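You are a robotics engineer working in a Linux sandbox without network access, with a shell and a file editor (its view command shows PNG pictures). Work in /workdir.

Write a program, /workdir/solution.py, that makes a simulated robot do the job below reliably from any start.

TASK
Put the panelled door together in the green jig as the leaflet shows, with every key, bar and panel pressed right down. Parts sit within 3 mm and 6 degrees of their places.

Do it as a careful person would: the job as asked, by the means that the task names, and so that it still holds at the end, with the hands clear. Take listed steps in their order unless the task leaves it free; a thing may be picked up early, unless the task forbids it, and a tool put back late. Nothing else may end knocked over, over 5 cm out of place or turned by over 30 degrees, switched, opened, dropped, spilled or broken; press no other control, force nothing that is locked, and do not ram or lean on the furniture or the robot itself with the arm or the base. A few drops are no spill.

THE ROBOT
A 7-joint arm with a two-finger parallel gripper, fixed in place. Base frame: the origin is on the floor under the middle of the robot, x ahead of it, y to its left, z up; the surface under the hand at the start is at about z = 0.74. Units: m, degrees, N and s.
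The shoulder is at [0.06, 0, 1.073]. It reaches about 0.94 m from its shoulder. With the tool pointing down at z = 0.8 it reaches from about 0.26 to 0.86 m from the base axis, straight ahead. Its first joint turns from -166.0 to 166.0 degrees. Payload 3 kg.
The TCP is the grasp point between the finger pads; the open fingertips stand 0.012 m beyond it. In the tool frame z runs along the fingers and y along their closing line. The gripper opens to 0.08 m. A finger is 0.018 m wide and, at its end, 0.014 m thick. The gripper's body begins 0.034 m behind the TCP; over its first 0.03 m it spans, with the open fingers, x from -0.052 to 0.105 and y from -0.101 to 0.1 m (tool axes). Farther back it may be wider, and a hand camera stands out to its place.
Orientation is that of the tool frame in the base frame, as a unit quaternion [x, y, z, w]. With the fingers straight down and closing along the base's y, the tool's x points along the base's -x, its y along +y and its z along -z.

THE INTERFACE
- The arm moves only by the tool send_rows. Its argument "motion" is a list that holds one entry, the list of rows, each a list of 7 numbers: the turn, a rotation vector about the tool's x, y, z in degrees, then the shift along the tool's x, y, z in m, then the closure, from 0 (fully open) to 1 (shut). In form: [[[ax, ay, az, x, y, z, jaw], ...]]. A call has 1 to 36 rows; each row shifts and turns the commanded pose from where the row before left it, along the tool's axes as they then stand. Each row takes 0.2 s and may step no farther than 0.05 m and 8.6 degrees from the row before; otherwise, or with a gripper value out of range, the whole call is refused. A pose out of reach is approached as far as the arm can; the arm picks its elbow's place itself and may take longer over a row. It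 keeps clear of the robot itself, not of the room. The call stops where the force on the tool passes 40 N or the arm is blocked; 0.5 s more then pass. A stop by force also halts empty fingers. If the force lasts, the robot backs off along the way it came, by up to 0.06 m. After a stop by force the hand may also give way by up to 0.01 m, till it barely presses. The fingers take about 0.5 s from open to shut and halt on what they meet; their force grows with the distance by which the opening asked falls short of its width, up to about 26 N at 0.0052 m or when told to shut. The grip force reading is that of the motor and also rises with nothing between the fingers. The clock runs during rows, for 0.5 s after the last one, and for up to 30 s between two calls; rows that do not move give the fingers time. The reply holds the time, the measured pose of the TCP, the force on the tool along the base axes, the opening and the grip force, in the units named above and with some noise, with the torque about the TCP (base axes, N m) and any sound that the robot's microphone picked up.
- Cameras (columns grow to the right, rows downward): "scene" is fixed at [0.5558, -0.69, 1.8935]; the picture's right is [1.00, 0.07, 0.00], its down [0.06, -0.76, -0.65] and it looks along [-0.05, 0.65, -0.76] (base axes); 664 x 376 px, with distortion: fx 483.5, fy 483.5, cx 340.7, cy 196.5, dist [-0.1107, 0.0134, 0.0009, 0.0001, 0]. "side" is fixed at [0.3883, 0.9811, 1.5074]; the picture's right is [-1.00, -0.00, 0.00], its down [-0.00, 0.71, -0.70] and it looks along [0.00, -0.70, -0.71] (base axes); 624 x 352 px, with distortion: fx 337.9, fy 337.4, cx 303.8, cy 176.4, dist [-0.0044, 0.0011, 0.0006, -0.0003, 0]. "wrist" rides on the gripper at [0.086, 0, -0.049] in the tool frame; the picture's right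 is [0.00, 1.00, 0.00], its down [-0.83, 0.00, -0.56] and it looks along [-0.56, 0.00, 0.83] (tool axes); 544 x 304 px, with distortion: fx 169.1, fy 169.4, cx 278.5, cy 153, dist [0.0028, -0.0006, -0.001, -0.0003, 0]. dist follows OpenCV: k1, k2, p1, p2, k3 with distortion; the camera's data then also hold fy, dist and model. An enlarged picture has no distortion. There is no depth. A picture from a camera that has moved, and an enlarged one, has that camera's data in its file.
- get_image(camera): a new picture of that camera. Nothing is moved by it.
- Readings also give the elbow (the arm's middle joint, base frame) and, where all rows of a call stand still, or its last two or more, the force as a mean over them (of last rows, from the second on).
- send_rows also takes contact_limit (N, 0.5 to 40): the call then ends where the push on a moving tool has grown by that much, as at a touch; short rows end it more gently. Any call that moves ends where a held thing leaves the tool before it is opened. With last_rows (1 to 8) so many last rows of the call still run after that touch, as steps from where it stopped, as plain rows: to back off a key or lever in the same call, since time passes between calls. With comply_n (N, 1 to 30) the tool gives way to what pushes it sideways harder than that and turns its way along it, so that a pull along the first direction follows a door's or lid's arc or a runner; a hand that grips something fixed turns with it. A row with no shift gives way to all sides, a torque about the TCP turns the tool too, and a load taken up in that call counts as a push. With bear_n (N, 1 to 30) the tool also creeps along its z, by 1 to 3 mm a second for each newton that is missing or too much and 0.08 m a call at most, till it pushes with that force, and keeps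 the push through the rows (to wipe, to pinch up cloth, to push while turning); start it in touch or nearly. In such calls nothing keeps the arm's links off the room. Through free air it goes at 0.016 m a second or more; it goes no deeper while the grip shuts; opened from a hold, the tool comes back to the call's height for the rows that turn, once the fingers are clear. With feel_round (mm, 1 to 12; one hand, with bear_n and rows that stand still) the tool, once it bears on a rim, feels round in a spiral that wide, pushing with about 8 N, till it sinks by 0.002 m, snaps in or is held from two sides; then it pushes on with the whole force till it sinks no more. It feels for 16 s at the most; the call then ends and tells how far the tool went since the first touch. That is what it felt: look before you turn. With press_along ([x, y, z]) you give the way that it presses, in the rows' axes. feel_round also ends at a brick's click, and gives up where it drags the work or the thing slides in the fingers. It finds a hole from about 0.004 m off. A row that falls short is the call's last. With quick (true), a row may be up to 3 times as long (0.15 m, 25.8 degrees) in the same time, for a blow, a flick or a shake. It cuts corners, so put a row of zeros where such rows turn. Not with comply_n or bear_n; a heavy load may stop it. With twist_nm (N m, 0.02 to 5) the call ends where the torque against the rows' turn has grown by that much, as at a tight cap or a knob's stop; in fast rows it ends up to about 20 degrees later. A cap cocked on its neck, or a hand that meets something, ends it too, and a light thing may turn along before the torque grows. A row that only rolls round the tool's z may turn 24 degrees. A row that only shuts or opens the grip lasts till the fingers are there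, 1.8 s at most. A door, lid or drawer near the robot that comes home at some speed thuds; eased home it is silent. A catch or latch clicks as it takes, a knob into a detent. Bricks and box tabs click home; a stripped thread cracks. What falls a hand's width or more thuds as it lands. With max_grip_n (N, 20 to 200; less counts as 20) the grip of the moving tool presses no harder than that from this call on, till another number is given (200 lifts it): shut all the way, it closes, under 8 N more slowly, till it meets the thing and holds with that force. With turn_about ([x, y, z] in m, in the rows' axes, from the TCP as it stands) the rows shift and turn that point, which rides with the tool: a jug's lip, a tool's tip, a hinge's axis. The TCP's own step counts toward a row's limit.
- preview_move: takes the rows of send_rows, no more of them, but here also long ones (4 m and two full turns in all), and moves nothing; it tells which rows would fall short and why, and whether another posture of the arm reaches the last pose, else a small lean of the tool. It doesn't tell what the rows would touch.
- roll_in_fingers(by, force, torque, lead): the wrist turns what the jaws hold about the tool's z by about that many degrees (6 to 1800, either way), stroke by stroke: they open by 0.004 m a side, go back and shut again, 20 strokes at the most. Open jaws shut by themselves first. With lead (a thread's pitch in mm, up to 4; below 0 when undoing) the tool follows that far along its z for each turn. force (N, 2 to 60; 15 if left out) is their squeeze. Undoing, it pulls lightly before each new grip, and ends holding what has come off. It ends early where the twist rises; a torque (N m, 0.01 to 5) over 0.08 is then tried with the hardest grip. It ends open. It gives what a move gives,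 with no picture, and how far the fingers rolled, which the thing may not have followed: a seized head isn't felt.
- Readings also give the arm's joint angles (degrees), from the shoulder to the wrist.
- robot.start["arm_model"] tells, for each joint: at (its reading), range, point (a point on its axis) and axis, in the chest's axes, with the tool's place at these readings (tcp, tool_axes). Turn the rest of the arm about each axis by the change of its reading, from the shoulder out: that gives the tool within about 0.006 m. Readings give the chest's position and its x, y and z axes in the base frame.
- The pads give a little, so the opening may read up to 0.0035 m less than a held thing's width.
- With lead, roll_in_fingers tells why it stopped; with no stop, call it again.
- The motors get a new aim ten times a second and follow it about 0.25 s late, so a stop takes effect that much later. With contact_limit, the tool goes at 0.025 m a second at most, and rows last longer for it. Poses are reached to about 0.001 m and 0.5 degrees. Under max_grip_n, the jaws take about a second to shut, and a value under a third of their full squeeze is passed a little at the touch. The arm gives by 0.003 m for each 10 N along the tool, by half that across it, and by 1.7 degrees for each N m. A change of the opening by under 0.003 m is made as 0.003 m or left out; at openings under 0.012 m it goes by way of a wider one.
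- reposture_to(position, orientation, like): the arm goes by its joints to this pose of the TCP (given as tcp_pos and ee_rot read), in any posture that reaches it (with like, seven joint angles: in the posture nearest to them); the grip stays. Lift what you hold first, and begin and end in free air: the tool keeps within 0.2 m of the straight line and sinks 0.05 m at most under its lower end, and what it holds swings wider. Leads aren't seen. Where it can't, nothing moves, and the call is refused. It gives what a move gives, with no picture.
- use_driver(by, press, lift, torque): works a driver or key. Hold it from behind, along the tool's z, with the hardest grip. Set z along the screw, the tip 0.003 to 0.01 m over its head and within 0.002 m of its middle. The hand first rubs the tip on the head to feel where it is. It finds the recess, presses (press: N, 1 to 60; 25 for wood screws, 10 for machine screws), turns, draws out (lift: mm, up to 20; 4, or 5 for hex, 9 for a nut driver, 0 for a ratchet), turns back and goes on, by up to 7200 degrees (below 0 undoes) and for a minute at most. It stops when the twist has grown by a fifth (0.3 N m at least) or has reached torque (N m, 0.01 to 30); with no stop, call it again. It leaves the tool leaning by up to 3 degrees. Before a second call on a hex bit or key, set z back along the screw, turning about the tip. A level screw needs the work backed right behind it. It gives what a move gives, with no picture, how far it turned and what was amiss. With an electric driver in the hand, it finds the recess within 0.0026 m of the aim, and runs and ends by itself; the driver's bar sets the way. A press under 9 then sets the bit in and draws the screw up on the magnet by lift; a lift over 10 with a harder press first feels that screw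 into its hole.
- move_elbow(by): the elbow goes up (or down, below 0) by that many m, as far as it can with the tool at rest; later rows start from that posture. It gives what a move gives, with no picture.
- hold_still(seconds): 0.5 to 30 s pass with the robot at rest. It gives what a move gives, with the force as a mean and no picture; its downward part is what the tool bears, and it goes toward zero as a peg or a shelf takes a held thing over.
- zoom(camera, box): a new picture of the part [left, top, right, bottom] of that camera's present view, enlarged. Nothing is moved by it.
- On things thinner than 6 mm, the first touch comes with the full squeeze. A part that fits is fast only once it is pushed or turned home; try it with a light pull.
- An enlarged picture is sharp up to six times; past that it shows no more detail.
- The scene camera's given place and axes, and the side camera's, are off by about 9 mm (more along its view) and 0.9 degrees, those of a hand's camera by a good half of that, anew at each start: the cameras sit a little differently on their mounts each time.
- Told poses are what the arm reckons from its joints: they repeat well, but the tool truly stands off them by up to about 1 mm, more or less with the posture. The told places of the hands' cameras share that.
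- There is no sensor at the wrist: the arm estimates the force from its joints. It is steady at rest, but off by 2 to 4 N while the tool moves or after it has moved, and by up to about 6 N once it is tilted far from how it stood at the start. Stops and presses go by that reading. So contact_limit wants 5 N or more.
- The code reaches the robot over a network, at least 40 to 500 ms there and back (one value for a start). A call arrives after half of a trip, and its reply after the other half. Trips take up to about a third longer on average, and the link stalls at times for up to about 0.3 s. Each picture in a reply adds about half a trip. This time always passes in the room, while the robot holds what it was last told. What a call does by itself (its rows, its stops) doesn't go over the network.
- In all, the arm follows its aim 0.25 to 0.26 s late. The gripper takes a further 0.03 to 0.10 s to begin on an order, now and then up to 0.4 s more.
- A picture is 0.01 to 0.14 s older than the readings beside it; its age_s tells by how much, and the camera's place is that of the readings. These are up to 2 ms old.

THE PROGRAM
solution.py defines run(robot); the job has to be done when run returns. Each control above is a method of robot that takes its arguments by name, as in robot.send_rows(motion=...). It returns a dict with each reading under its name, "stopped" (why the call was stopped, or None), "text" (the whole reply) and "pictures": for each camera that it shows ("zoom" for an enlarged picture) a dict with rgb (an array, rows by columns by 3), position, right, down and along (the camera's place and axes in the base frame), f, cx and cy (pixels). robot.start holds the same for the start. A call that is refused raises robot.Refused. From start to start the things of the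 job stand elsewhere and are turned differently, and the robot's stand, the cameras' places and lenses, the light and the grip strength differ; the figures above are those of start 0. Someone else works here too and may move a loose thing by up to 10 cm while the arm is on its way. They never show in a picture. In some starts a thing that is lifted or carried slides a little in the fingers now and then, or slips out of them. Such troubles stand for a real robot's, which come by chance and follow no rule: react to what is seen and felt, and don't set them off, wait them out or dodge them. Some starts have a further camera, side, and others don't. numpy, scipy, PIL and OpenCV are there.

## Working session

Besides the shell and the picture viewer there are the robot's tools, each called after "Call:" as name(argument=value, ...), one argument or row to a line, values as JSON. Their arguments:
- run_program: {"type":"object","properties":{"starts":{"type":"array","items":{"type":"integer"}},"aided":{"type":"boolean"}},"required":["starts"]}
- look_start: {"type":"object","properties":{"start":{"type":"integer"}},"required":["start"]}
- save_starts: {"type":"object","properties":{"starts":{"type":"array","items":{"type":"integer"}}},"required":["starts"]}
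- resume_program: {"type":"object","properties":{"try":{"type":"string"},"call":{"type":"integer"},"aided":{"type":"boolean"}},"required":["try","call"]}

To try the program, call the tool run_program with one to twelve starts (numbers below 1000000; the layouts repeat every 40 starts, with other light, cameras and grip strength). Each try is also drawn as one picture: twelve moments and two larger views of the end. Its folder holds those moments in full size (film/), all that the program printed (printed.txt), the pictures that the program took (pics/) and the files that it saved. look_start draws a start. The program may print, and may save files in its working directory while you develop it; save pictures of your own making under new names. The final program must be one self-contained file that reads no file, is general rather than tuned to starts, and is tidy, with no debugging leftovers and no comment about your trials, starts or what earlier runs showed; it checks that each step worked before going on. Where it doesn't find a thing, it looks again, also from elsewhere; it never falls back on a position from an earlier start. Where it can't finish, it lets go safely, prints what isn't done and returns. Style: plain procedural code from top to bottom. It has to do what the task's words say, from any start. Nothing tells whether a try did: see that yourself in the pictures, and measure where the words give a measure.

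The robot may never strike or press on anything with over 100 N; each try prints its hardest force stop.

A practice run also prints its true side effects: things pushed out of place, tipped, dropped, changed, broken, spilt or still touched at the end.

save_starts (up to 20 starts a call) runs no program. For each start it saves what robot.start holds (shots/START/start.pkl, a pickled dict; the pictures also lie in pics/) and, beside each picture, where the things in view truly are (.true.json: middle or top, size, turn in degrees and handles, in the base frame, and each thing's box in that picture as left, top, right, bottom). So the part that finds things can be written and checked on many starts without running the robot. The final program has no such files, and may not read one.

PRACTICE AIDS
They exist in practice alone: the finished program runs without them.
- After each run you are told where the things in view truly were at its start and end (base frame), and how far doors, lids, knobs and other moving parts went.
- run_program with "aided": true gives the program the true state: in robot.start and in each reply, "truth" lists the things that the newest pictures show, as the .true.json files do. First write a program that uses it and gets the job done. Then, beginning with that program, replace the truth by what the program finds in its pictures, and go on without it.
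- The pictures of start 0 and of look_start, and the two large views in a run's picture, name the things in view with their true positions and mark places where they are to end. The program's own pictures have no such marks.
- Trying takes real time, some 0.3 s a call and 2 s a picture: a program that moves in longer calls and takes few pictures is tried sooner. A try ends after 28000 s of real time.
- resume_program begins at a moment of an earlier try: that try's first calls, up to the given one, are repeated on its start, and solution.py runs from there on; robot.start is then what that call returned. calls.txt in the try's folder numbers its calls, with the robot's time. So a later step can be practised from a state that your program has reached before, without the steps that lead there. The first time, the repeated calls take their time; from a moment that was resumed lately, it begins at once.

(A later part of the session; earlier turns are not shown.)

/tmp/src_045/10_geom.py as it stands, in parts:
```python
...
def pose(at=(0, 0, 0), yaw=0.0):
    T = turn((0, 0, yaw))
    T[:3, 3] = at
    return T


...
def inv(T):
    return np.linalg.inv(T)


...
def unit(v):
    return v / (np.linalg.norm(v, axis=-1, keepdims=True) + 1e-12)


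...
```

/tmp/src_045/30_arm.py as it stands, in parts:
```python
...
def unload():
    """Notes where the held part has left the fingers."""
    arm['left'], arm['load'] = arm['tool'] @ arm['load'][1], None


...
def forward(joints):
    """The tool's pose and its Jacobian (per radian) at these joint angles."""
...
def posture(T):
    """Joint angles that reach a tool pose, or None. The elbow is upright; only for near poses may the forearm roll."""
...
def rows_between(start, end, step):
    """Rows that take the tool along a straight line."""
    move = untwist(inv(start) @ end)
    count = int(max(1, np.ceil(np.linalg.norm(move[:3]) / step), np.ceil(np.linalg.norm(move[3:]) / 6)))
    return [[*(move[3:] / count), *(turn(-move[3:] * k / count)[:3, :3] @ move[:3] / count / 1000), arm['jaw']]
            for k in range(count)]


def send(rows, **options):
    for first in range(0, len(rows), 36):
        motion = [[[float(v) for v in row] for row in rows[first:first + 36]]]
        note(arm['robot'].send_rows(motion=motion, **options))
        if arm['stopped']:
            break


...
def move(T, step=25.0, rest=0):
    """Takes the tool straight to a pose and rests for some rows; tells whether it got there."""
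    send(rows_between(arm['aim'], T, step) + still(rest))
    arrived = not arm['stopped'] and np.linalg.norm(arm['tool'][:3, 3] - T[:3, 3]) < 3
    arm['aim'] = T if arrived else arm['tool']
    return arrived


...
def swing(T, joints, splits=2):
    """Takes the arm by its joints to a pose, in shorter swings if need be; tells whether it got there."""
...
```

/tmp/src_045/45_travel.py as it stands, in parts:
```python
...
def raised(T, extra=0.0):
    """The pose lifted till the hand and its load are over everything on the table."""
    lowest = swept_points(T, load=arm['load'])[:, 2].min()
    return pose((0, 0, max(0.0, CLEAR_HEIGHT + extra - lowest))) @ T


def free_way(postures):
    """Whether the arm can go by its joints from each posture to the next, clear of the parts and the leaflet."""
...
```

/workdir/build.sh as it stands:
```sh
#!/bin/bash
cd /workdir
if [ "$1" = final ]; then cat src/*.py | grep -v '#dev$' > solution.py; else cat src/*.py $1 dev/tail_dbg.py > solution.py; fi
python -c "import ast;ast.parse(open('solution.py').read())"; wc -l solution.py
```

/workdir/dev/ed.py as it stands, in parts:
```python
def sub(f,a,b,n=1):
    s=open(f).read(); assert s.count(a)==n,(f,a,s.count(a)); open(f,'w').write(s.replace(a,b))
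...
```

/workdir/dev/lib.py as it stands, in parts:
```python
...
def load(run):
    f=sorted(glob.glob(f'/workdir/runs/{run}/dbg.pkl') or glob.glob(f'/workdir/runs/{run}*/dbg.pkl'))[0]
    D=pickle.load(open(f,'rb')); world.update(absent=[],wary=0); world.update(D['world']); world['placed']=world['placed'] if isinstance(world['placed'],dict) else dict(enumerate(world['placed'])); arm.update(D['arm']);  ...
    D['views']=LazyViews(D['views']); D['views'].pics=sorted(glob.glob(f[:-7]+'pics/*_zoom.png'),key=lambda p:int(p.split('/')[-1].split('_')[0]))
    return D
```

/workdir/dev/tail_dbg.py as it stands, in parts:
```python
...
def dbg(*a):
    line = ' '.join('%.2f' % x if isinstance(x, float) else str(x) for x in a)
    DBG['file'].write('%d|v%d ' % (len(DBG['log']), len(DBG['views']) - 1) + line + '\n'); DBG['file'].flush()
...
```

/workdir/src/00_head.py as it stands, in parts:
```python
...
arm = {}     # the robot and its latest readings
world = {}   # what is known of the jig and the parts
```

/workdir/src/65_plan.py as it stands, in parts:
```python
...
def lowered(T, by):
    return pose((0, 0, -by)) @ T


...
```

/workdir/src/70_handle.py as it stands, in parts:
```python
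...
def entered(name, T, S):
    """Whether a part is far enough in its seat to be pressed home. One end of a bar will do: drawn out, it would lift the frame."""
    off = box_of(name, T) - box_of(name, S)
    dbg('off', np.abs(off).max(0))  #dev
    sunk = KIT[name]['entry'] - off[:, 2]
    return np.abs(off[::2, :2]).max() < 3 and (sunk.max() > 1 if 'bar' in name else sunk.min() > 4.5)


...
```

Call:
run_program(
  starts=[80,91,92,94,96,97],
  aided=true,
)

```text
start 80: the program ran to its end; ended at 1366 s after 937 calls; force stops 0; side effects: none; picture: runs/049_start80/film.png
truly, at the start (base frame, m): long mitred stile middle [0.199, 0.567, 0.757], turned 45.0 degrees; short mitred rail middle [0.325, 0.5, 0.757], turned 45.0 degrees; short cross bar middle [0.704, 0.065, 0.754], turned 45.0 degrees; long mitred stile middle [0.247, 0.519, 0.757], turned 45.0 degrees; short mitred rail middle [0.372, 0.451, 0.757], turned 45.0 degrees; short cross bar middle [0.732, 0.036, 0.754], turned 45.0 degrees; long middle bar middle [0.688, 0.11, 0.757], turned 45.0 degrees; walnut panel middle [0.737, -0.111, 0.758], turned -45.0 degrees; walnut panel middle [0.844, -0.006, 0.758], turned -45.0 degrees; oak panel middle [0.79, -0.058, 0.758], turned -45.0 degrees; oak panel middle [0.857, 0.112, 0.758], turned -45.0 degrees; walnut panel middle [0.921, 0.057, 0.758], turned -116.0 degrees; walnut panel middle [0.679, -0.067, 0.758], turned -45.0 degrees; butterfly key middle [0.199, 0.368, 0.76], turned -55.0 degrees; butterfly key middle [0.23, 0.312, 0.76], turned -70.0 degrees; butterfly key middle [0.231, 0.399, 0.76], turned -39.0 degrees
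truly, at the end (base frame, m): long mitred stile middle [0.477, 0.207, 0.763], turned -45.0 degrees; short mitred rail middle [0.622, 0.181, 0.763], turned 45.0 degrees; short cross bar middle [0.511, 0.293, 0.766], turned 45.0 degrees; long mitred stile middle [0.596, 0.326, 0.763], turned 135.0 degrees; short mitred rail middle [0.451, 0.352, 0.763], turned -135.0 degrees; short cross bar middle [0.563, 0.241, 0.765], turned 45.0 degrees; long middle bar middle [0.537, 0.267, 0.763], turned 135.0 degrees; walnut panel middle [0.459, 0.293, 0.769], turned -45.0 degrees; walnut panel middle [0.615, 0.241, 0.769], turned -45.0 degrees; oak panel middle [0.563, 0.292, 0.769], turned -45.0 degrees; oak panel middle [0.511, 0.24, 0.769], turned -45.0 degrees; walnut panel middle [0.563, 0.188, 0.769], turned -135.0 degrees; walnut panel middle [0.511, 0.345, 0.769], turned -45.0 degrees; butterfly key middle [0.683, 0.24, 0.771], turned -91.0 degrees; butterfly key middle [0.563, 0.12, 0.771], turned 0.0 degrees; butterfly key middle [0.391, 0.293, 0.771], turned -91.0 degrees
real 1582 s; cpu 89 s; MB 381 calls 937 placed 17

start 91: the program ran to its end; ended at 1915 s after 1035 calls; force stops 0; side effects: none; picture: runs/049_start91/film.png
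truly, at the start (base frame, m): long mitred stile middle [0.182, 0.553, 0.757], turned -142.0 degrees; short mitred rail middle [0.315, 0.458, 0.757], turned 45.0 degrees; short cross bar middle [0.656, -0.007, 0.754], turned 47.0 degrees; long mitred stile middle [0.238, 0.477, 0.757], turned 45.0 degrees; short mitred rail middle [0.363, 0.41, 0.757], turned 45.0 degrees; short cross bar middle [0.685, -0.035, 0.754], turned 47.0 degrees; long middle bar middle [0.638, 0.038, 0.757], turned 47.0 degrees; walnut panel middle [0.695, -0.181, 0.758], turned -43.0 degrees; walnut panel middle [0.798, -0.072, 0.758], turned -43.0 degrees; oak panel middle [0.746, -0.127, 0.758], turned -43.0 degrees; oak panel middle [0.807, 0.045, 0.758], turned -43.0 degrees; walnut panel middle [0.899, 0.015, 0.758], turned 25.0 degrees; walnut panel middle [0.636, -0.139, 0.758], turned -43.0 degrees; butterfly key middle [0.136, 0.332, 0.752], turned -46.0 degrees; butterfly key middle [0.196, 0.255, 0.747], turned 128.0 degrees; butterfly key middle [0.223, 0.357, 0.76], turned -39.0 degrees
truly, at the end (base frame, m): long mitred stile middle [0.441, 0.175, 0.763], turned -45.0 degrees; short mitred rail middle [0.416, 0.321, 0.763], turned -135.0 degrees; short cross bar middle [0.475, 0.261, 0.765], turned 45.0 degrees; long mitred stile middle [0.56, 0.294, 0.763], turned 135.0 degrees; short mitred rail middle [0.586, 0.149, 0.763], turned 45.0 degrees; short cross bar middle [0.527, 0.209, 0.765], turned 45.0 degrees; long middle bar middle [0.501, 0.235, 0.763], turned 135.0 degrees; walnut panel middle [0.579, 0.208, 0.769], turned -45.0 degrees; walnut panel middle [0.422, 0.262, 0.769], turned -46.0 degrees; oak panel middle [0.475, 0.209, 0.769], turned -45.0 degrees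; oak panel middle [0.527, 0.261, 0.769], turned -45.0 degrees; walnut panel middle [0.527, 0.156, 0.769], turned 45.0 degrees; walnut panel middle [0.475, 0.313, 0.769], turned -45.0 degrees; butterfly key middle [0.476, 0.381, 0.771], turned 0.0 degrees; butterfly key middle [0.647, 0.208, 0.771], turned 90.0 degrees; butterfly key middle [0.355, 0.261, 0.771], turned -91.0 degrees
real 2190 s; cpu 81 s; MB 379 calls 1035 placed 17

start 92: the program ran to its end; ended at 1552 s after 946 calls; force stops 0; side effects: none; picture: runs/049_start92/film.png
truly, at the start (base frame, m): long mitred stile middle [0.16, 0.539, 0.757], turned 44.0 degrees; short mitred rail middle [0.285, 0.471, 0.757], turned 44.0 degrees; short cross bar middle [0.626, 0.025, 0.754], turned 45.0 degrees; long mitred stile middle [0.208, 0.49, 0.757], turned 44.0 degrees; short mitred rail middle [0.333, 0.423, 0.757], turned 44.0 degrees; short cross bar middle [0.654, -0.003, 0.754], turned 45.0 degrees; long middle bar middle [0.609, 0.07, 0.757], turned 45.0 degrees; walnut panel middle [0.66, -0.15, 0.758], turned -45.0 degrees; walnut panel middle [0.766, -0.044, 0.758], turned -45.0 degrees; oak panel middle [0.713, -0.097, 0.758], turned -45.0 degrees; oak panel middle [0.779, 0.073, 0.758], turned -45.0 degrees; walnut panel middle [0.819, 0.009, 0.758], turned -45.0 degrees; walnut panel middle [0.602, -0.106, 0.758], turned -45.0 degrees; butterfly key middle [0.16, 0.339, 0.76], turned -56.0 degrees; butterfly key middle [0.199, 0.299, 0.76], turned -48.0 degrees; butterfly key middle [0.192, 0.371, 0.76], turned -40.0 degrees
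truly, at the end (base frame, m): long mitred stile middle [0.406, 0.207, 0.763], turned -45.0 degrees; short mitred rail middle [0.38, 0.353, 0.763], turned -135.0 degrees; short cross bar middle [0.439, 0.293, 0.766], turned 45.0 degrees; long mitred stile middle [0.525, 0.326, 0.763], turned 135.0 degrees; short mitred rail middle [0.551, 0.181, 0.763], turned 45.0 degrees; short cross bar middle [0.492, 0.241, 0.765], turned 45.0 degrees; long middle bar middle [0.465, 0.267, 0.763], turned 135.0 degrees; walnut panel middle [0.492, 0.188, 0.769], turned -45.0 degrees; walnut panel middle [0.387, 0.294, 0.769], turned -45.0 degrees; oak panel middle [0.492, 0.293, 0.769], turned -45.0 degrees; oak panel middle [0.44, 0.241, 0.769], turned -45.0 degrees; walnut panel middle [0.439, 0.346, 0.769], turned -45.0 degrees; walnut panel middle [0.544, 0.241, 0.769], turned -45.0 degrees; butterfly key middle [0.439, 0.413, 0.771], turned 0.0 degrees; butterfly key middle [0.612, 0.24, 0.771], turned -89.0 degrees; butterfly key middle [0.32, 0.293, 0.771], turned -90.0 degrees
real 1744 s; cpu 66 s; MB 379 calls 946 placed 17

start 94: the program ran to its end; ended at 1415 s after 890 calls; force stops 1, the hardest at 40 N; side effects: none; picture: runs/049_start94/film.png
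truly, at the start (base frame, m): long mitred stile middle [0.452, 0.322, 0.757], turned -2.0 degrees; short mitred rail middle [0.488, 0.184, 0.757], turned -2.0 degrees; short cross bar middle [0.409, -0.41, 0.754], turned 2.0 degrees; long mitred stile middle [0.449, 0.254, 0.757], turned -2.0 degrees; short mitred rail middle [0.486, 0.116, 0.757], turned -2.0 degrees; short cross bar middle [0.41, -0.45, 0.754], turned 2.0 degrees; long middle bar middle [0.427, -0.365, 0.757], turned 2.0 degrees; walnut panel middle [0.313, -0.561, 0.758], turned -88.0 degrees; walnut panel middle [0.463, -0.556, 0.758], turned -88.0 degrees; oak panel middle [0.388, -0.559, 0.758], turned -88.0 degrees; oak panel middle [0.553, -0.48, 0.758], turned -88.0 degrees; walnut panel middle [0.538, -0.554, 0.758], turned -88.0 degrees; walnut panel middle [0.301, -0.489, 0.758], turned -88.0 degrees; butterfly key middle [0.303, 0.214, 0.76], turned -96.0 degrees; butterfly key middle [0.28, 0.138, 0.76], turned -14.0 degrees; butterfly key middle [0.341, 0.207, 0.76], turned -35.0 degrees
truly, at the end (base frame, m): long mitred stile middle [0.383, -0.141, 0.763], turned -90.0 degrees; short mitred rail middle [0.468, -0.02, 0.763], turned -180.0 degrees; short cross bar middle [0.468, -0.104, 0.765], turned 0.0 degrees; long mitred stile middle [0.551, -0.141, 0.763], turned 90.0 degrees; short mitred rail middle [0.468, -0.262, 0.763], turned 0.0 degrees; short cross bar middle [0.468, -0.178, 0.766], turned 0.0 degrees; long middle bar middle [0.468, -0.141, 0.763], turned 90.0 degrees; walnut panel middle [0.431, -0.068, 0.769], turned -90.0 degrees; walnut panel middle [0.504, -0.216, 0.769], turned -90.0 degrees; oak panel middle [0.504, -0.141, 0.769], turned -90.0 degrees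; oak panel middle [0.431, -0.142, 0.769], turned -90.0 degrees; walnut panel middle [0.43, -0.215, 0.769], turned -90.0 degrees; walnut panel middle [0.505, -0.067, 0.769], turned 180.0 degrees; butterfly key middle [0.383, -0.263, 0.771], turned -44.0 degrees; butterfly key middle [0.552, -0.263, 0.771], turned 45.0 degrees; butterfly key middle [0.383, -0.019, 0.771], turned -135.0 degrees
real 1583 s; cpu 68 s; MB 380 calls 890 placed 17

start 96: the program ran to its end; ended at 1873 s after 953 calls; force stops 0; side effects: none; picture: runs/049_start96/film.png
truly, at the start (base frame, m): long mitred stile middle [0.185, 0.617, 0.757], turned 43.0 degrees; short mitred rail middle [0.343, 0.557, 0.757], turned 41.0 degrees; short cross bar middle [0.692, 0.098, 0.754], turned 46.0 degrees; long mitred stile middle [0.267, 0.58, 0.757], turned 41.0 degrees; short mitred rail middle [0.388, 0.505, 0.757], turned 41.0 degrees; short cross bar middle [0.721, 0.07, 0.754], turned 46.0 degrees; long middle bar middle [0.675, 0.143, 0.757], turned 46.0 degrees; walnut panel middle [0.728, -0.077, 0.758], turned -44.0 degrees; walnut panel middle [0.833, 0.03, 0.758], turned -44.0 degrees; oak panel middle [0.78, -0.023, 0.758], turned -44.0 degrees; oak panel middle [0.845, 0.148, 0.758], turned -44.0 degrees; walnut panel middle [0.912, 0.085, 0.758], turned -18.0 degrees; walnut panel middle [0.67, -0.034, 0.758], turned -44.0 degrees; butterfly key middle [0.122, 0.453, 0.747], turned -35.0 degrees; butterfly key middle [0.242, 0.382, 0.76], turned -1.0 degrees; butterfly key middle [0.244, 0.462, 0.76], turned -43.0 degrees
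truly, at the end (base frame, m): long mitred stile middle [0.478, 0.279, 0.763], turned -45.0 degrees; short mitred rail middle [0.451, 0.423, 0.763], turned -135.0 degrees; short cross bar middle [0.511, 0.364, 0.765], turned 45.0 degrees; long mitred stile middle [0.596, 0.397, 0.763], turned 135.0 degrees; short mitred rail middle [0.622, 0.253, 0.763], turned 45.0 degrees; short cross bar middle [0.563, 0.312, 0.765], turned 45.0 degrees; long middle bar middle [0.537, 0.338, 0.763], turned 135.0 degrees; walnut panel middle [0.459, 0.364, 0.769], turned -45.0 degrees; walnut panel middle [0.615, 0.312, 0.769], turned -45.0 degrees; oak panel middle [0.563, 0.364, 0.769], turned -45.0 degrees; oak panel middle [0.511, 0.312, 0.769], turned -45.0 degrees; walnut panel middle [0.563, 0.26, 0.769], turned 45.0 degrees; walnut panel middle [0.51, 0.417, 0.769], turned -45.0 degrees; butterfly key middle [0.51, 0.484, 0.771], turned 0.0 degrees; butterfly key middle [0.683, 0.311, 0.771], turned -90.0 degrees; butterfly key middle [0.391, 0.364, 0.771], turned -90.0 degrees
real 2056 s; cpu 81 s; MB 379 calls 953 placed 17

start 97: the program ran to its end; ended at 1555 s after 1099 calls; force stops 1, the hardest at 40 N; side effects: none; picture: runs/049_start97/film.png
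truly, at the start (base frame, m): long mitred stile middle [0.455, 0.268, 0.756], turned -18.0 degrees; short mitred rail middle [0.547, 0.101, 0.757], turned 0.0 degrees; short cross bar middle [0.488, -0.467, 0.754], turned -8.0 degrees; long mitred stile middle [0.505, 0.169, 0.757], turned 0.0 degrees; short mitred rail middle [0.547, 0.033, 0.757], turned 0.0 degrees; short cross bar middle [0.483, -0.507, 0.754], turned -8.0 degrees; long middle bar middle [0.514, -0.427, 0.757], turned -8.0 degrees; walnut panel middle [0.369, -0.601, 0.758], turned -98.0 degrees; walnut panel middle [0.518, -0.621, 0.758], turned -98.0 degrees; oak panel middle [0.443, -0.611, 0.758], turned -98.0 degrees; oak panel middle [0.619, -0.56, 0.758], turned -98.0 degrees; walnut panel middle [0.592, -0.631, 0.758], turned -98.0 degrees; walnut panel middle [0.369, -0.528, 0.758], turned -98.0 degrees; butterfly key middle [0.374, 0.117, 0.76], turned -72.0 degrees; butterfly key middle [0.365, 0.039, 0.76], turned -92.0 degrees; butterfly key middle [0.41, 0.095, 0.76], turned -84.0 degrees
truly, at the end (base frame, m): long mitred stile middle [0.602, -0.21, 0.769], turned 90.0 degrees; short mitred rail middle [0.516, -0.086, 0.767], turned 179.0 degrees; short cross bar middle [0.516, -0.171, 0.77], turned -1.0 degrees; long mitred stile middle [0.432, -0.207, 0.767], turned -90.0 degrees; short mitred rail middle [0.516, -0.331, 0.772], turned 0.0 degrees; short cross bar middle [0.523, -0.227, 0.783], turned -2.0 degrees; long middle bar middle [0.516, -0.208, 0.767], turned 90.0 degrees; walnut panel middle [0.369, -0.601, 0.758], turned -98.0 degrees; walnut panel middle [0.518, -0.621, 0.758], turned -98.0 degrees; oak panel middle [0.443, -0.611, 0.758], turned -98.0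 degrees; oak panel middle [0.619, -0.56, 0.758], turned -98.0 degrees; walnut panel middle [0.592, -0.631, 0.758], turned -98.0 degrees; walnut panel middle [0.369, -0.528, 0.758], turned -98.0 degrees; butterfly key middle [0.602, -0.087, 0.775], turned -47.0 degrees; butterfly key middle [0.632, -0.256, 0.766], turned 90.0 degrees; butterfly key middle [0.431, -0.085, 0.775], turned -132.0 degrees
Not done: cross bar, oak panel, oak panel, walnut panel, walnut panel, walnut panel, walnut panel
real 1797 s; cpu 141 s; MB 380 calls 1099 placed 10
```

```bash
cd /workdir && awk '/===== 10/{f=1} f' runs/049_start97/dbg.txt | grep -v -e steer -e 'roomiest' | cut -c1-190 | head -120; echo; grep -n -B12 -A6 STOP runs/049_start94/dbg.txt | cut -c1-190
```

```text
441|v80 ===== 10 cross bar
441|v80 -- call 440
445|v82 examine cross bar [ 482.92 -505.73  747.18] 3.79 0.93 moved 1.15
445|v82 off [ 34.33 289.91  12.79]
445|v82 plan fit [ -19.     0.    14.5 -180.     0.     0. ] (12, 10)
448|v83 last look [ 482.92 -505.59  747.52] 3.69 0.85
451|v83 feel 15 short -0.21 [ 1.7 -0.7 -0.5] None
452|v83 grip 11.60 [-0.17  0.52  0.11 -0.24 -0.1   0.14] [ 1.3 -0.4 -0.6]
455|v84 load [0.9  0.93 0.92] [-0.03  0.18 -0.12 -0.01  0.05 -0.2 ]
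457|v85 load [0.92 0.94 0.94] [-0.01  0.01 -0.1  -0.    0.1  -0.  ]
457|v85 door [ 0.05  0.08  0.02 -0.01  0.01  0.01]
460|v85 BAR XB (12, 12) send_rows
460|v85 feel 7.09 short 2.98 [-0.2 -1.4  2.1] stopped in row 5: the force on the tool 
460|v85 first 11.89
460|v85 left 11.89 [ -0.49  -0.03 -11.89   0.12   0.03  -0.16]
461|v86 load [0.9  0.92 0.92] [-0.03  0.   -0.14  0.    0.1   0.1 ]
461|v86 off [ 0.42  0.3  12.48]
462|v86 BAR S+ (-1, 7, 2) send_rows
462|v86 BAR XA (2, 3) send_rows
462|v86 BAR S- (0, 8, 2) send_rows
465|v87 jig 0.91 [-0.11  0.18  0.03]
465|v87 parts [0.51 0.41 0.83 0.84 0.24 0.61 0.29 0.57 0.68 0.69] [1]
467|v88 load [0.4 0.9 0.9] [ 0.01  0.07  1.13 -0.   -3.04 -0.04]
468|v88 BAR S+ (0, 0, 0) send_rows
469|v89 load [0.93 0.93 0.93] [ 0.03  0.   -0.05  0.   -0.12 -0.02]
469|v89 door [ 0.57 -0.2   0.17  0.01  0.01 -0.02]
470|v89 BAR XA (0, 3) send_rows
475|v89 BAR XB (10, 16) send_rows
475|v89 feel 7.69 short 5.39 [ 2.7 -2.5 10.9] None
475|v89 first 12.69
476|v89 rub 1.20 8 [ 1.6  -0.58  5.29] over 0.59 [ 3.6 -3.   7.6] None
477|v89 BAR XA (0, 0) send_rows
477|v89 BAR S- (0, 0, 0) send_rows
477|v89 BAR XB (10, 11) send_rows
477|v89 rub 1.80 8 [-0.3 -0.1 -2.5] over -1.91 [3.7 0.5 7.1] None
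477|v89 left 10.09 [  0.54  -0.17 -10.08   0.33  -0.39   0.03]
478|v90 load [0.6  0.93 0.93] [-0.   -0.07 -1.65  0.    0.19  0.02]
478|v90 off [ 0.29  0.41 12.63]
479|v90 BAR S+ (-1, 22, 5) send_rows
479|v90 BAR R- (0, 2, 3) send_rows
479|v90 BAR XA (5, 13) send_rows
479|v90 BAR S- (0, 13, 4) send_rows
479|v90 BAR R+ (9, 17, 3) send_rows
479|v90 BAR M (1, 12) send_rows
480|v90 BAR S+ (0, 36, 7) send_rows
480|v90 BAR R- (0, 4, 6) send_rows
480|v90 BAR XA (10, 19) send_rows
480|v90 BAR S- (0, 27, 6) send_rows
480|v90 BAR M (3, 25) send_rows
481|v90 BAR S+ (4, 30, 6) reposture_to
481|v90 BAR XA (4, 17) reposture_to
481|v90 BAR S- (0, 10, 2) reposture_to
481|v90 BAR R+ (6, 10, 5) reposture_to
481|v90 BAR M (5, 7) reposture_to
482|v91 jig 0.61 [ 0.05 -0.27 -0.01]
482|v91 parts [0.17 0.4  0.22 0.25 0.18 0.29 0.27 0.21 0.16 0.12] [0, 1, 2, 3, 8, 9]
484|v92 load [0.61 0.91 0.92] [ 0.01  0.17  1.4  -0.01  1.15  0.18]
485|v92 BAR XA (4, 16) send_rows
486|v93 load [0.94 0.95 0.95] [ 0.01 -0.05  0.03  0.   -0.13 -0.01]
486|v93 door [-4.06  0.12 -0.07  0.   -0.   -0.01]
487|v93 BAR S+ (8, 12, 4) send_rows
487|v93 BAR XA (4, 11) send_rows
487|v93 BAR R+ (4, 11, 9) send_rows
487|v93 BAR M (5, 6) send_rows
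488|v93 BAR R+ (2, 11, 13) send_rows
488|v93 BAR M (4, 5) send_rows
489|v93 BAR R+ (0, 12, 18) send_rows
489|v93 BAR M (2, 5) send_rows
491|v93 feel 7.36 short 7.31 [ 1.5 -0.5  0.7] stopped in row 4: the force on the tool 
491|v93 first 15.96
492|v93 BAR M (1, 5) send_rows
492|v93 rub 1.20 8 [-0.2  0.1 -0.3] over 3.66 [1.3 0.5 7. ] None
493|v93 BAR XB (13, 19) send_rows
493|v93 rub 1.80 8 [ 0.  -0.1 -0.1] over 3.56 [ 0.9 -0.6  7.4] None
494|v93 BAR XB (12, 20) send_rows
494|v93 rub 2.40 8 [-0.1 -0.7 -0.3] over 3.26 [0.7 0.3 8.6] None
494|v93 left 15.26 [  0.11  -0.77 -15.26  -0.02   0.     0.  ]
495|v94 load [0.44 0.92 0.93] [ 0.02 -0.13 -0.11  0.    3.22 -0.15]
495|v94 off [ 0.56  1.24 20.87]
496|v94 BAR M (2, 4) send_rows
499|v95 jig 0.56 [0.19 0.13 0.02]
499|v95 parts [0.27 0.37 0.22 0.27 0.21 0.41 0.3  0.13 0.16 0.07] [0, 1, 2, 3, 8, 9]
501|v96 load [0.96 0.98 0.98] [ 0.03  0.01  0.15 -0.   -0.28  0.05]
502|v96 feel 38.90 short -0.19 [ 1.6 -0.8  0.5] None
503|v96 feel 6.50 short 1.91 [0.5 1.9 1.8] stopped in row 6: the force on the tool 
505|v96 -- call 504
510|v98 examine cross bar [546.97 101.4  747.07] 0.37 0.88 moved 1.27
510|v98 off [ 31.27 328.17  12.31]
510|v98 plan fit [ -19.     0.    14.5 -180.     0.     0. ] (12, 10)
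513|v99 last look [546.99 101.43 747.19] 0.46 0.80
516|v99 feel 15 short -0.39 [0.8 1.2 1.8] None
517|v99 grip 11.30 [-0.04  0.07  0.39  0.11 -0.23  0.12] [0.9 1.4 2. ]
519|v99 BAR S+ (0, 14, 6) reposture_to
519|v99 BAR R- (2, 6, 6) reposture_to
519|v99 BAR M (10, 8) reposture_to
519|v99 BAR XB (1, 7) reposture_to
520|v100 load [0.58 0.9  0.91] [ 0.01  0.12 -1.57 -0.   -0.27 -0.25]
522|v101 load [0.75 0.91 0.92] [ 0.01  0.1  -0.4   0.   -0.55  0.01]
522|v101 door [-1.66 -0.7   0.02  0.    0.   -0.01]
523|v101 BAR R- (3, 5, 3) send_rows
523|v101 BAR M (9, 8) send_rows
523|v101 BAR S- (-2, 10, 3) send_rows
523|v101 BAR XB (0, 7) send_rows
524|v102 load [0.88 0.9  0.9 ] [-0.03  0.07 -0.02 -0.   -0.29  0.02]
524|v102 off [ 0.2   0.22 21.78]
527|v103 jig 0.58 [-0.16  0.01 -0.07]
527|v103 parts [0.24 0.34 0.09 0.05 0.07 0.17 0.05 0.31 0.35 0.04] [0, 1, 2, 3, 8, 9]
529|v104 load [0.89 0.89 0.56] [ 0.01  0.04  0.02  0.   -0.06  0.03]
531|v105 load [0.86 0.89 0.89] [-0.01 -0.01  0.02 -0.   -0.25  0.01]
531|v105 door [ 0.82 -1.83  0.07 -0.    0.   -0.01]
533|v106 load [0.87 0.89 0.9 ] [-0.03 -0.05 -0.03 -0.   -0.27  0.04]
533|v106 off [ 1.92  2.2  21.76]
536|v107 jig 0.59 [-0.03 -0.17  0.04]
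536|v107 parts [0.25 0.31 0.08 0.05 0.07 0.18 0.07 0.32 0.37 0.05] [0, 1, 2, 3, 8, 9]
538|v108 load [0.89 0.89 0.9 ] [ 0.    0.08  0.    0.   -0.03 -0.07]
540|v109 load [0.86 0.89 0.9 ] [-0.03 -0.02 -0.03 -0.   -0.28  0.03]
540|v109 door [ 0.77 -0.89  0.09 -0.    0.    0.  ]
542|v110 load [0.87 0.89 0.89] [-0.01 -0.03 -0.02  0.   -0.11  0.  ]
542|v110 off [ 1.04  0.95 21.75]
545|v111 jig 0.60 [-0.03 -0.04 -0.  ]

505-555|v101 parts [0.87 0.91 0.85 0.84 0.59 0.59 0.67 0.66 0.8  0.89 0.85 0.54 0.6 ] []
506-555|v101 ===== 13 walnut panel
507-555|v101 -- call 553
508-559|v103 examine walnut panel [ 300.44 -489.93  747.48] 0.95 0.84 moved 1.13
509-559|v103 off [203.55 423.91  12.48]
510-559|v103 plan fit [  0.    0.   24.5   0.  180.    0. ] (34, 10)
511-562|v104 last look [ 300.39 -490.01  748.22] 0.13 0.88
512-563|v104 steer [ 0.13  0.5   0.   -0.04]
513-564|v104 steer [ 0.33  0.3   0.   -0.04]
514-565|v104 feel 12.36 short -0.22 [-1.9 -1.   0.4] None
515-566|v104 grip 33.10 [-0.12  0.09  0.12 -0.    0.    0.04] [-1.7 -1.   0.1]
516-566|v104 roomiest [-0.06  0.07  0.11]
517:568|v104 STOP reposture_to the held thing left the tool; the commanded pose is now the measured one
518-568|v104 LOST walnut panel [-60.05  38.52  37.98]
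519-568|v104 -- call 566
520-572|v106 examine walnut panel [502.69 -91.91 768.89] 20.06 0.78 moved 8.09
521-576|v108 examine walnut panel [502.59 -91.69 769.19] 20.00 0.89 moved 0.39
522-576|v108 off [ 0.43 26.59 20.46]
523-576|v108 plan fit [   0.      0.     24.5  -127.28  127.28    0.  ] (34, 10)
```

View /workdir/runs/049_start97/film.png

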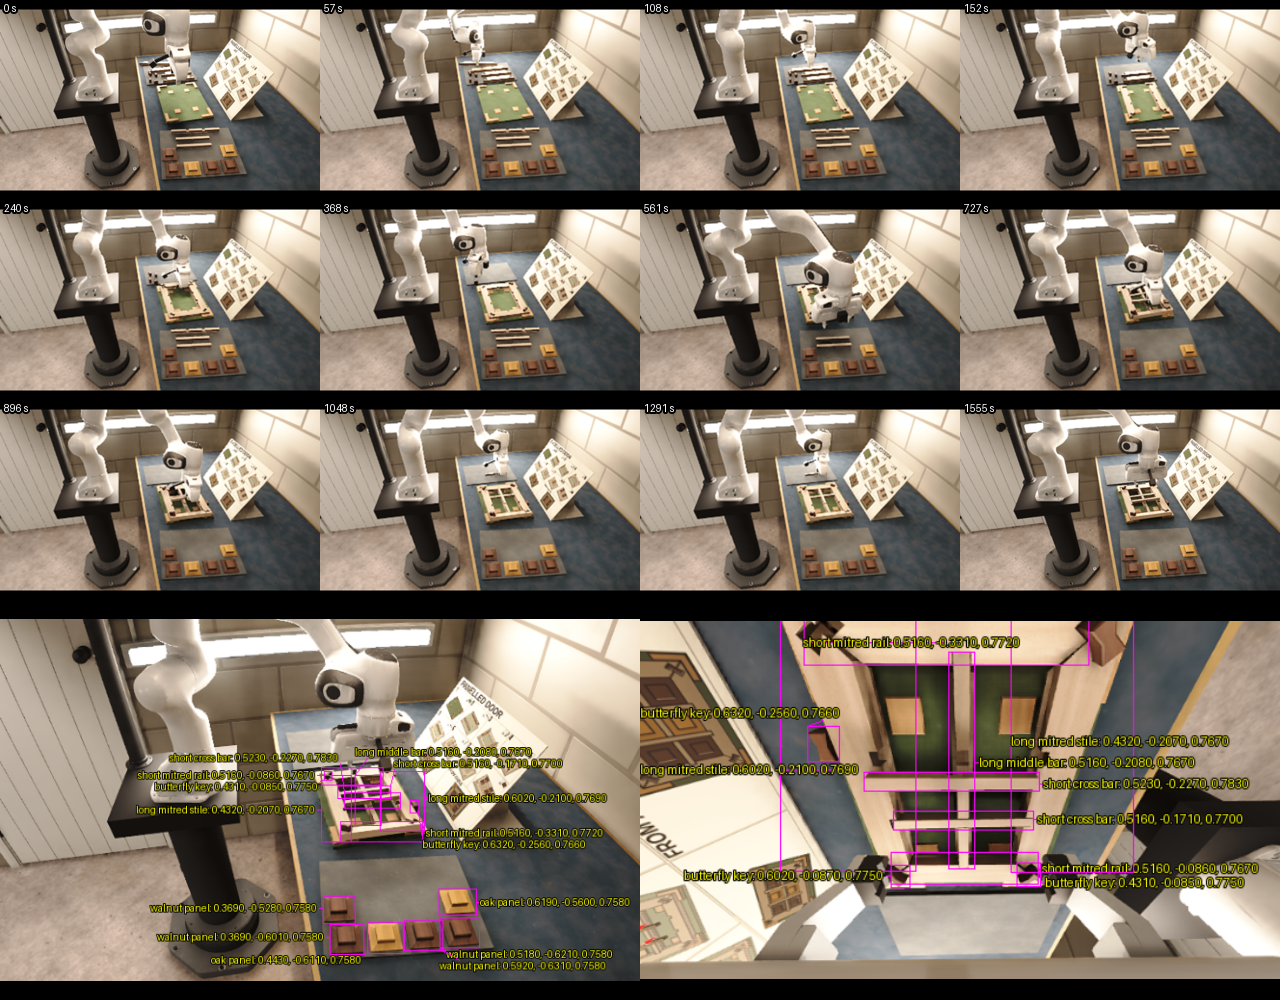

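```bash
cd /workdir && python - <<'E'
exec(open('dev/ed.py').read())
sub('src/70_handle.py', '''    """Whether a part is far enough in its seat to be pressed home. One end of a bar will do: drawn out, it would lift the frame."""''',
'''    """Whether a part is far enough in its seat to be pressed home.

    For a bar, lying on its notches will do: it grips at once, and would lift the frame if it were drawn out."""''')
sub('src/70_handle.py', "sunk.max() > 1 if 'bar' in name", "sunk.max() > -2.5 if 'bar' in name")
E
cat dev/ed.py; grep -h LOST runs/0[34]*/dbg.txt | cut -d' ' -f2- | sort | uniq | awk '{print}' | cut -c1-80 | head -70
```

```text
def sub(f,a,b,n=1):
    s=open(f).read(); assert s.count(a)==n,(f,a,s.count(a)); open(f,'w').write(s.replace(a,b))
def between(f,a,b,new):
    s=open(f).read(); i=s.index(a); j=s.index(b,i) if b else len(s); open(f,'w').write(s[:i]+new+s[j:])
LOST cross bar [ 1.41  6.68 38.8 ]
LOST cross bar [-121.06   41.59   37.26]
LOST cross bar [-184.71   35.12   37.98]
LOST cross bar [111.8    4.03  38.48]
LOST cross bar [214.36  -0.86  37.81]
LOST cross bar [298.05 -22.31  37.24]
LOST cross bar [310.02 -55.61  37.72]
LOST cross bar [35.65 -0.04 37.03]
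LOST key [-225.17   38.13   44.69]
LOST key [-235.8    17.57   44.5 ]
LOST oak panel [179.13  52.26  40.77]
LOST oak panel [199.35  48.32  42.18]
LOST oak panel [221.94  34.44  40.46]
LOST oak panel [257.13  94.82  40.92]
LOST rail [-271.59   19.57   37.92]
LOST stile [ -7.64 -73.61  42.02]
LOST stile [-16.45  84.68  38.25]
LOST stile [-330.65   21.36   38.65]
LOST stile [-359.75   26.8    38.33]
LOST stile [-450.06    5.89   45.87]
LOST walnut panel [ 361.07 -166.09   37.84]
LOST walnut panel [-60.05  38.52  37.98]
LOST walnut panel [266.7  -24.14  41.45]
```

```bash
cd /workdir && for r in 80 91 92 94 96; do echo "== $r"; grep -E '=====|LOST|plan (shift|None)|rolled|slid|rated' runs/049_start$r/dbg.txt | cut -c1-120 | awk '/=====/{s=$0; next} {if(s){print s; s=""} print}' ; done
```

```text
== 80
17|v8 ===== 0 stile
19|v9 rated stile 0.92/0.63 0.96/0.58 0.44/0.56 0.51/0.43 0.23/0.25 0.19/0.24
19|v9 rated rail 0.88/0.68 0.88/0.53 0.32/0.35 0.45/0.24 0.29/0.32 0.15/0.26
19|v9 rated key 1.00/0.77 1.00/0.72 1.00/0.64 1.00/0.57 1.00/0.56 1.00/0.53 1.00/0.52 1.00/0.49
57|v16 ===== 1 stile
66|v20 rated stile 0.95/0.67 0.49/0.58 0.48/0.53 0.45/0.34 0.25/0.37
66|v20 rated rail 0.90/0.76 0.87/0.61 0.40/0.36 0.40/0.30 0.31/0.35 0.38/0.20
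66|v20 rated key 1.00/0.71 1.00/0.61 1.00/0.54 1.00/0.46 1.00/0.43 1.00/0.41 1.00/0.40 1.00/0.28
177|v41 ===== 4 key
183|v44 rated key 1.00/0.77 1.00/0.69 1.00/0.65 1.00/0.65 1.00/0.60 1.00/0.52 1.00/0.31 1.00/0.31
292|v65 ===== 7 key
302|v70 rated key 1.00/0.56 1.00/0.48 1.00/0.33 1.00/0.32 1.00/0.31
339|v77 ===== 8 middle bar
341|v78 rated middle bar 0.89/0.77 0.24/0.72 0.26/0.65 0.27/0.40 0.24/0.35
341|v78 rated cross bar 0.94/1.09 0.91/1.04 0.51/0.65 0.54/0.33 0.53/0.26 0.43/0.28
341|v78 rated oak panel 0.89/0.67 0.87/0.57 0.88/0.31 0.80/0.31 0.80/0.27 0.80/0.24
341|v78 rated walnut panel 0.88/0.89 0.78/0.97 0.80/0.93 0.80/0.87 0.30/0.23
549|v106 ===== 12 oak panel
553|v108 plan shift [   0.     -0.06   26.61  119.39 -119.39   15.5 ] (np.float64(34.000000000000036), 8)
694|v138 ===== 16 walnut panel
698|v140 plan shift [   0.      8.98   27.8   107.32 -107.32   33.78] (np.float64(34.00000000000006), 8)
== 91
17|v8 ===== 0 stile
19|v9 rated stile 0.94/0.56 0.80/0.62 0.52/0.56 0.60/0.42 0.40/0.46 0.40/0.45
19|v9 rated rail 0.84/0.67 0.92/0.53 0.40/0.51 0.45/0.40 0.38/0.37 0.32/0.31
19|v9 rated key 1.00/0.94 1.00/0.67 1.00/0.65 1.00/0.57 1.00/0.51 1.00/0.47 1.00/0.31 1.00/0.29
57|v16 ===== 1 stile
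71|v19 LOST stile [ -7.64 -73.61  42.02]
190|v40 ===== 4 key
198|v44 plan shift [  0.    -8.54  12.53 -69.45 -69.45 -69.17] (np.float64(24.00000000000004), 8)
221|v48 plan shift [   0.    -11.72   21.23 -101.4   101.4    41.12] (np.float64(24.00000000000007), 8)
388|v80 ===== 8 middle bar
390|v81 rated middle bar 0.85/0.71 0.41/0.41 0.27/0.63 0.23/0.68 0.29/0.29
390|v81 rated cross bar 0.96/1.06 0.93/0.99 0.49/0.49 0.56/0.29 0.45/0.36 0.45/0.33
390|v81 rated oak panel 0.87/0.68 0.82/0.62 0.87/0.39 0.76/0.27 0.75/0.26 0.30/0.24
390|v81 rated walnut panel 0.87/1.09 0.75/0.86 0.74/0.86 0.52/0.93 0.35/0.44 0.23/0.52 0.26/0.22
399|v85 rated middle bar 0.58/0.59 0.46/0.54 0.20/0.64 0.31/0.39 0.30/0.33
399|v85 rated cross bar 0.94/0.98 0.90/0.86 0.34/0.63 0.37/0.48 0.46/0.32 0.36/0.29
399|v85 rated oak panel 0.87/0.59 0.81/0.63 0.85/0.35 0.79/0.24 0.70/0.26 0.69/0.26
399|v85 rated walnut panel 0.85/1.12 0.79/0.88 0.72/0.84 0.72/0.82 0.29/0.27 0.28/0.26 0.30/0.24
790|v149 ===== 16 walnut panel
794|v151 plan shift [ -0.03   0.    26.58  -0.   164.9   -0.  ] (np.float64(34.0), 8)
== 92
17|v8 ===== 0 stile
19|v9 rated stile 0.85/0.70 0.85/0.67 0.47/0.79 0.44/0.52 0.33/0.51 0.32/0.38
19|v9 rated rail 0.70/0.94 0.82/0.64 0.39/0.49 0.26/0.60 0.30/0.35 0.24/0.39
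19|v9 rated key 1.00/0.69 1.00/0.66 1.00/0.62 1.00/0.59 1.00/0.36 1.00/0.35 1.00/0.34 1.00/0.30
133|v30 ===== 3 rail
145|v33 LOST rail [-271.59   19.57   37.92]
333|v70 ===== 8 middle bar
335|v71 rated middle bar 0.84/0.74 0.39/0.63 0.34/0.69 0.14/0.73 0.18/0.41
335|v71 rated cross bar 0.91/1.20 0.85/1.12 0.63/0.74 0.64/0.44 0.45/0.51 0.33/0.34
335|v71 rated oak panel 0.94/0.70 0.92/0.70 0.89/0.26 0.84/0.26 0.66/0.25 0.67/0.22
335|v71 rated walnut panel 0.89/0.89 0.78/0.95 0.64/0.90 0.58/0.94 0.53/0.34 0.28/0.30
505|v92 ===== 11 oak panel
518|v95 LOST oak panel [221.94  34.44  40.46]
524|v98 rated oak panel 0.93/0.69 0.95/0.62 0.85/0.29 0.84/0.27 0.74/0.27 0.74/0.26
524|v98 rated walnut panel 0.84/0.92 0.79/0.95 0.74/0.96 0.73/0.90 0.25/0.32 0.29/0.27
554|v105 ===== 12 oak panel
567|v108 LOST oak panel [257.13  94.82  40.92]
673|v131 ===== 15 walnut panel
685|v134 LOST walnut panel [ 361.07 -166.09   37.84]
== 94
17|v8 ===== 0 stile
19|v9 rated stile 0.91/0.72 0.80/0.74 0.62/0.69 0.46/0.52 0.43/0.48 0.27/0.43
19|v9 rated rail 0.85/0.79 0.83/0.64 0.42/0.53 0.40/0.44 0.25/0.46 0.27/0.42
19|v9 rated key 1.00/0.71 1.00/0.69 1.00/0.67 1.00/0.45 1.00/0.42 1.00/0.40 1.00/0.38 1.00/0.36
314|v65 ===== 8 middle bar
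316|v66 rated middle bar 0.84/0.84 0.42/0.55 0.30/0.68 0.10/0.72 0.14/0.47
316|v66 rated cross bar 0.95/1.14 0.94/1.06 0.40/0.67 0.46/0.51 0.58/0.32 0.21/0.51
316|v66 rated oak panel 0.96/0.68 0.93/0.69 0.87/0.27 0.89/0.26 0.81/0.24 0.72/0.23
316|v66 rated walnut panel 0.89/0.96 0.89/0.96 0.87/0.93 0.81/0.94 0.51/0.33 0.35/0.28
555|v101 ===== 13 walnut panel
568|v104 LOST walnut panel [-60.05  38.52  37.98]
== 96
17|v8 ===== 0 stile
19|v9 rated stile 0.91/0.72 0.88/0.61 0.49/0.68 0.39/0.50 0.30/0.45 0.27/0.39
19|v9 rated rail 0.79/0.79 0.79/0.60 0.23/0.48 0.25/0.37 0.23/0.38 0.14/0.40
19|v9 rated key 1.00/0.65 1.00/0.61 1.00/0.54 1.00/0.51 1.00/0.30 1.00/0.29 1.00/0.28 1.00/0.27
204|v44 ===== 5 key
212|v48 plan shift [ -0.    -8.61  12.41 -68.85 -68.85 -69.56] (np.float64(24.000000000000007), 8)
231|v52 plan shift [ -0.   -11.96  21.16 -99.74  99.74  43.03] (np.float64(24.000000000000085), 8)
351|v75 ===== 8 middle bar
353|v76 rated middle bar 0.67/0.82 0.35/0.74 0.25/0.69 0.26/0.60 0.25/0.58
353|v76 rated cross bar 0.81/1.19 0.61/1.06 0.58/0.67 0.62/0.59 0.60/0.61 0.49/0.69
353|v76 rated oak panel 0.90/0.73 0.80/0.63 0.71/0.33 0.85/0.28 0.75/0.28 0.17/0.30
353|v76 rated walnut panel 0.85/0.90 0.72/1.03 0.73/0.96 0.45/0.94 0.35/0.31 0.34/0.29 0.25/0.26 0.11/0.25
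714|v138 ===== 16 walnut panel
718|v140 plan shift [   0.     -0.09   27.47  113.62 -113.62   24.88] (np.float64(34.000000000000014), 8)
```

```bash
cd /workdir && cat > dev/tail_drop.py <<'E'


real_travel, real_fetch = travel, fetch_and_fit
DROP = {'rng': None, 'step': -1, 'done': set()}
CHANCE = {'stile': 0.15, 'rail': 0.2, 'key': 0.25, 'middle bar': 0.6, 'cross bar': 0.5, 'oak panel': 0.25, 'walnut panel': 0.25}


def fetch_and_fit(step):
    DROP['step'] = step
    return real_fetch(step)


def travel(T):
    if DROP['rng'] is None:
        DROP['rng'] = np.random.default_rng(int(arm['robot'].start['pictures']['wrist']['rgb'].sum()))
    rng = DROP['rng']
    if arm['load'] and DROP['step'] not in DROP['done'] and np.linalg.norm((T - arm['aim'])[:2, 3]) > 100:
        DROP['done'].add(DROP['step'])
        if rng.random() < CHANCE[arm['load'][0]]:
            start, end = raised(arm['aim'], 4), raised(T, 4)
            if posture(end) is not None and move(start, 12):
                a, b = arm['joints'], posture(end)
                share = rng.uniform(0.1, 0.95)
                mid = raised(forward(a + share * (b - a))[0])
                if posture(mid) is not None and free_way([a, posture(mid)]) and swing(mid, posture(mid)):
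                    way = (end - mid)[:3, 3] * (1, 1, 0)
                    way = unit(way) * min(np.linalg.norm(way) + 20, rng.uniform(40, 130))
                    goal = pose(mid[:3, 3] + way, rng.uniform(-15, 15)) @ pose(-mid[:3, 3]) @ mid
                    rows = rows_between(mid, goal, np.linalg.norm(way) / 3 + 0.1)
                    for row in rows:
                        row[6] = 1 - (arm['width'] + 14) / 80
                    load, arm['load'] = arm['load'], None
                    send(rows)
                    arm['aim'], arm['load'] = arm['tool'], load
                    dbg('DROP', load[0], (inv(world['jig']) @ arm['tool'] @ load[1])[:3, 3], np.linalg.norm(way))
                    unload()
                    move(lowered(arm['aim'], -15))
                    return False
    return real_travel(T)
E
./build.sh dev/tail_drop.py
```

```text
1712 solution.py
```

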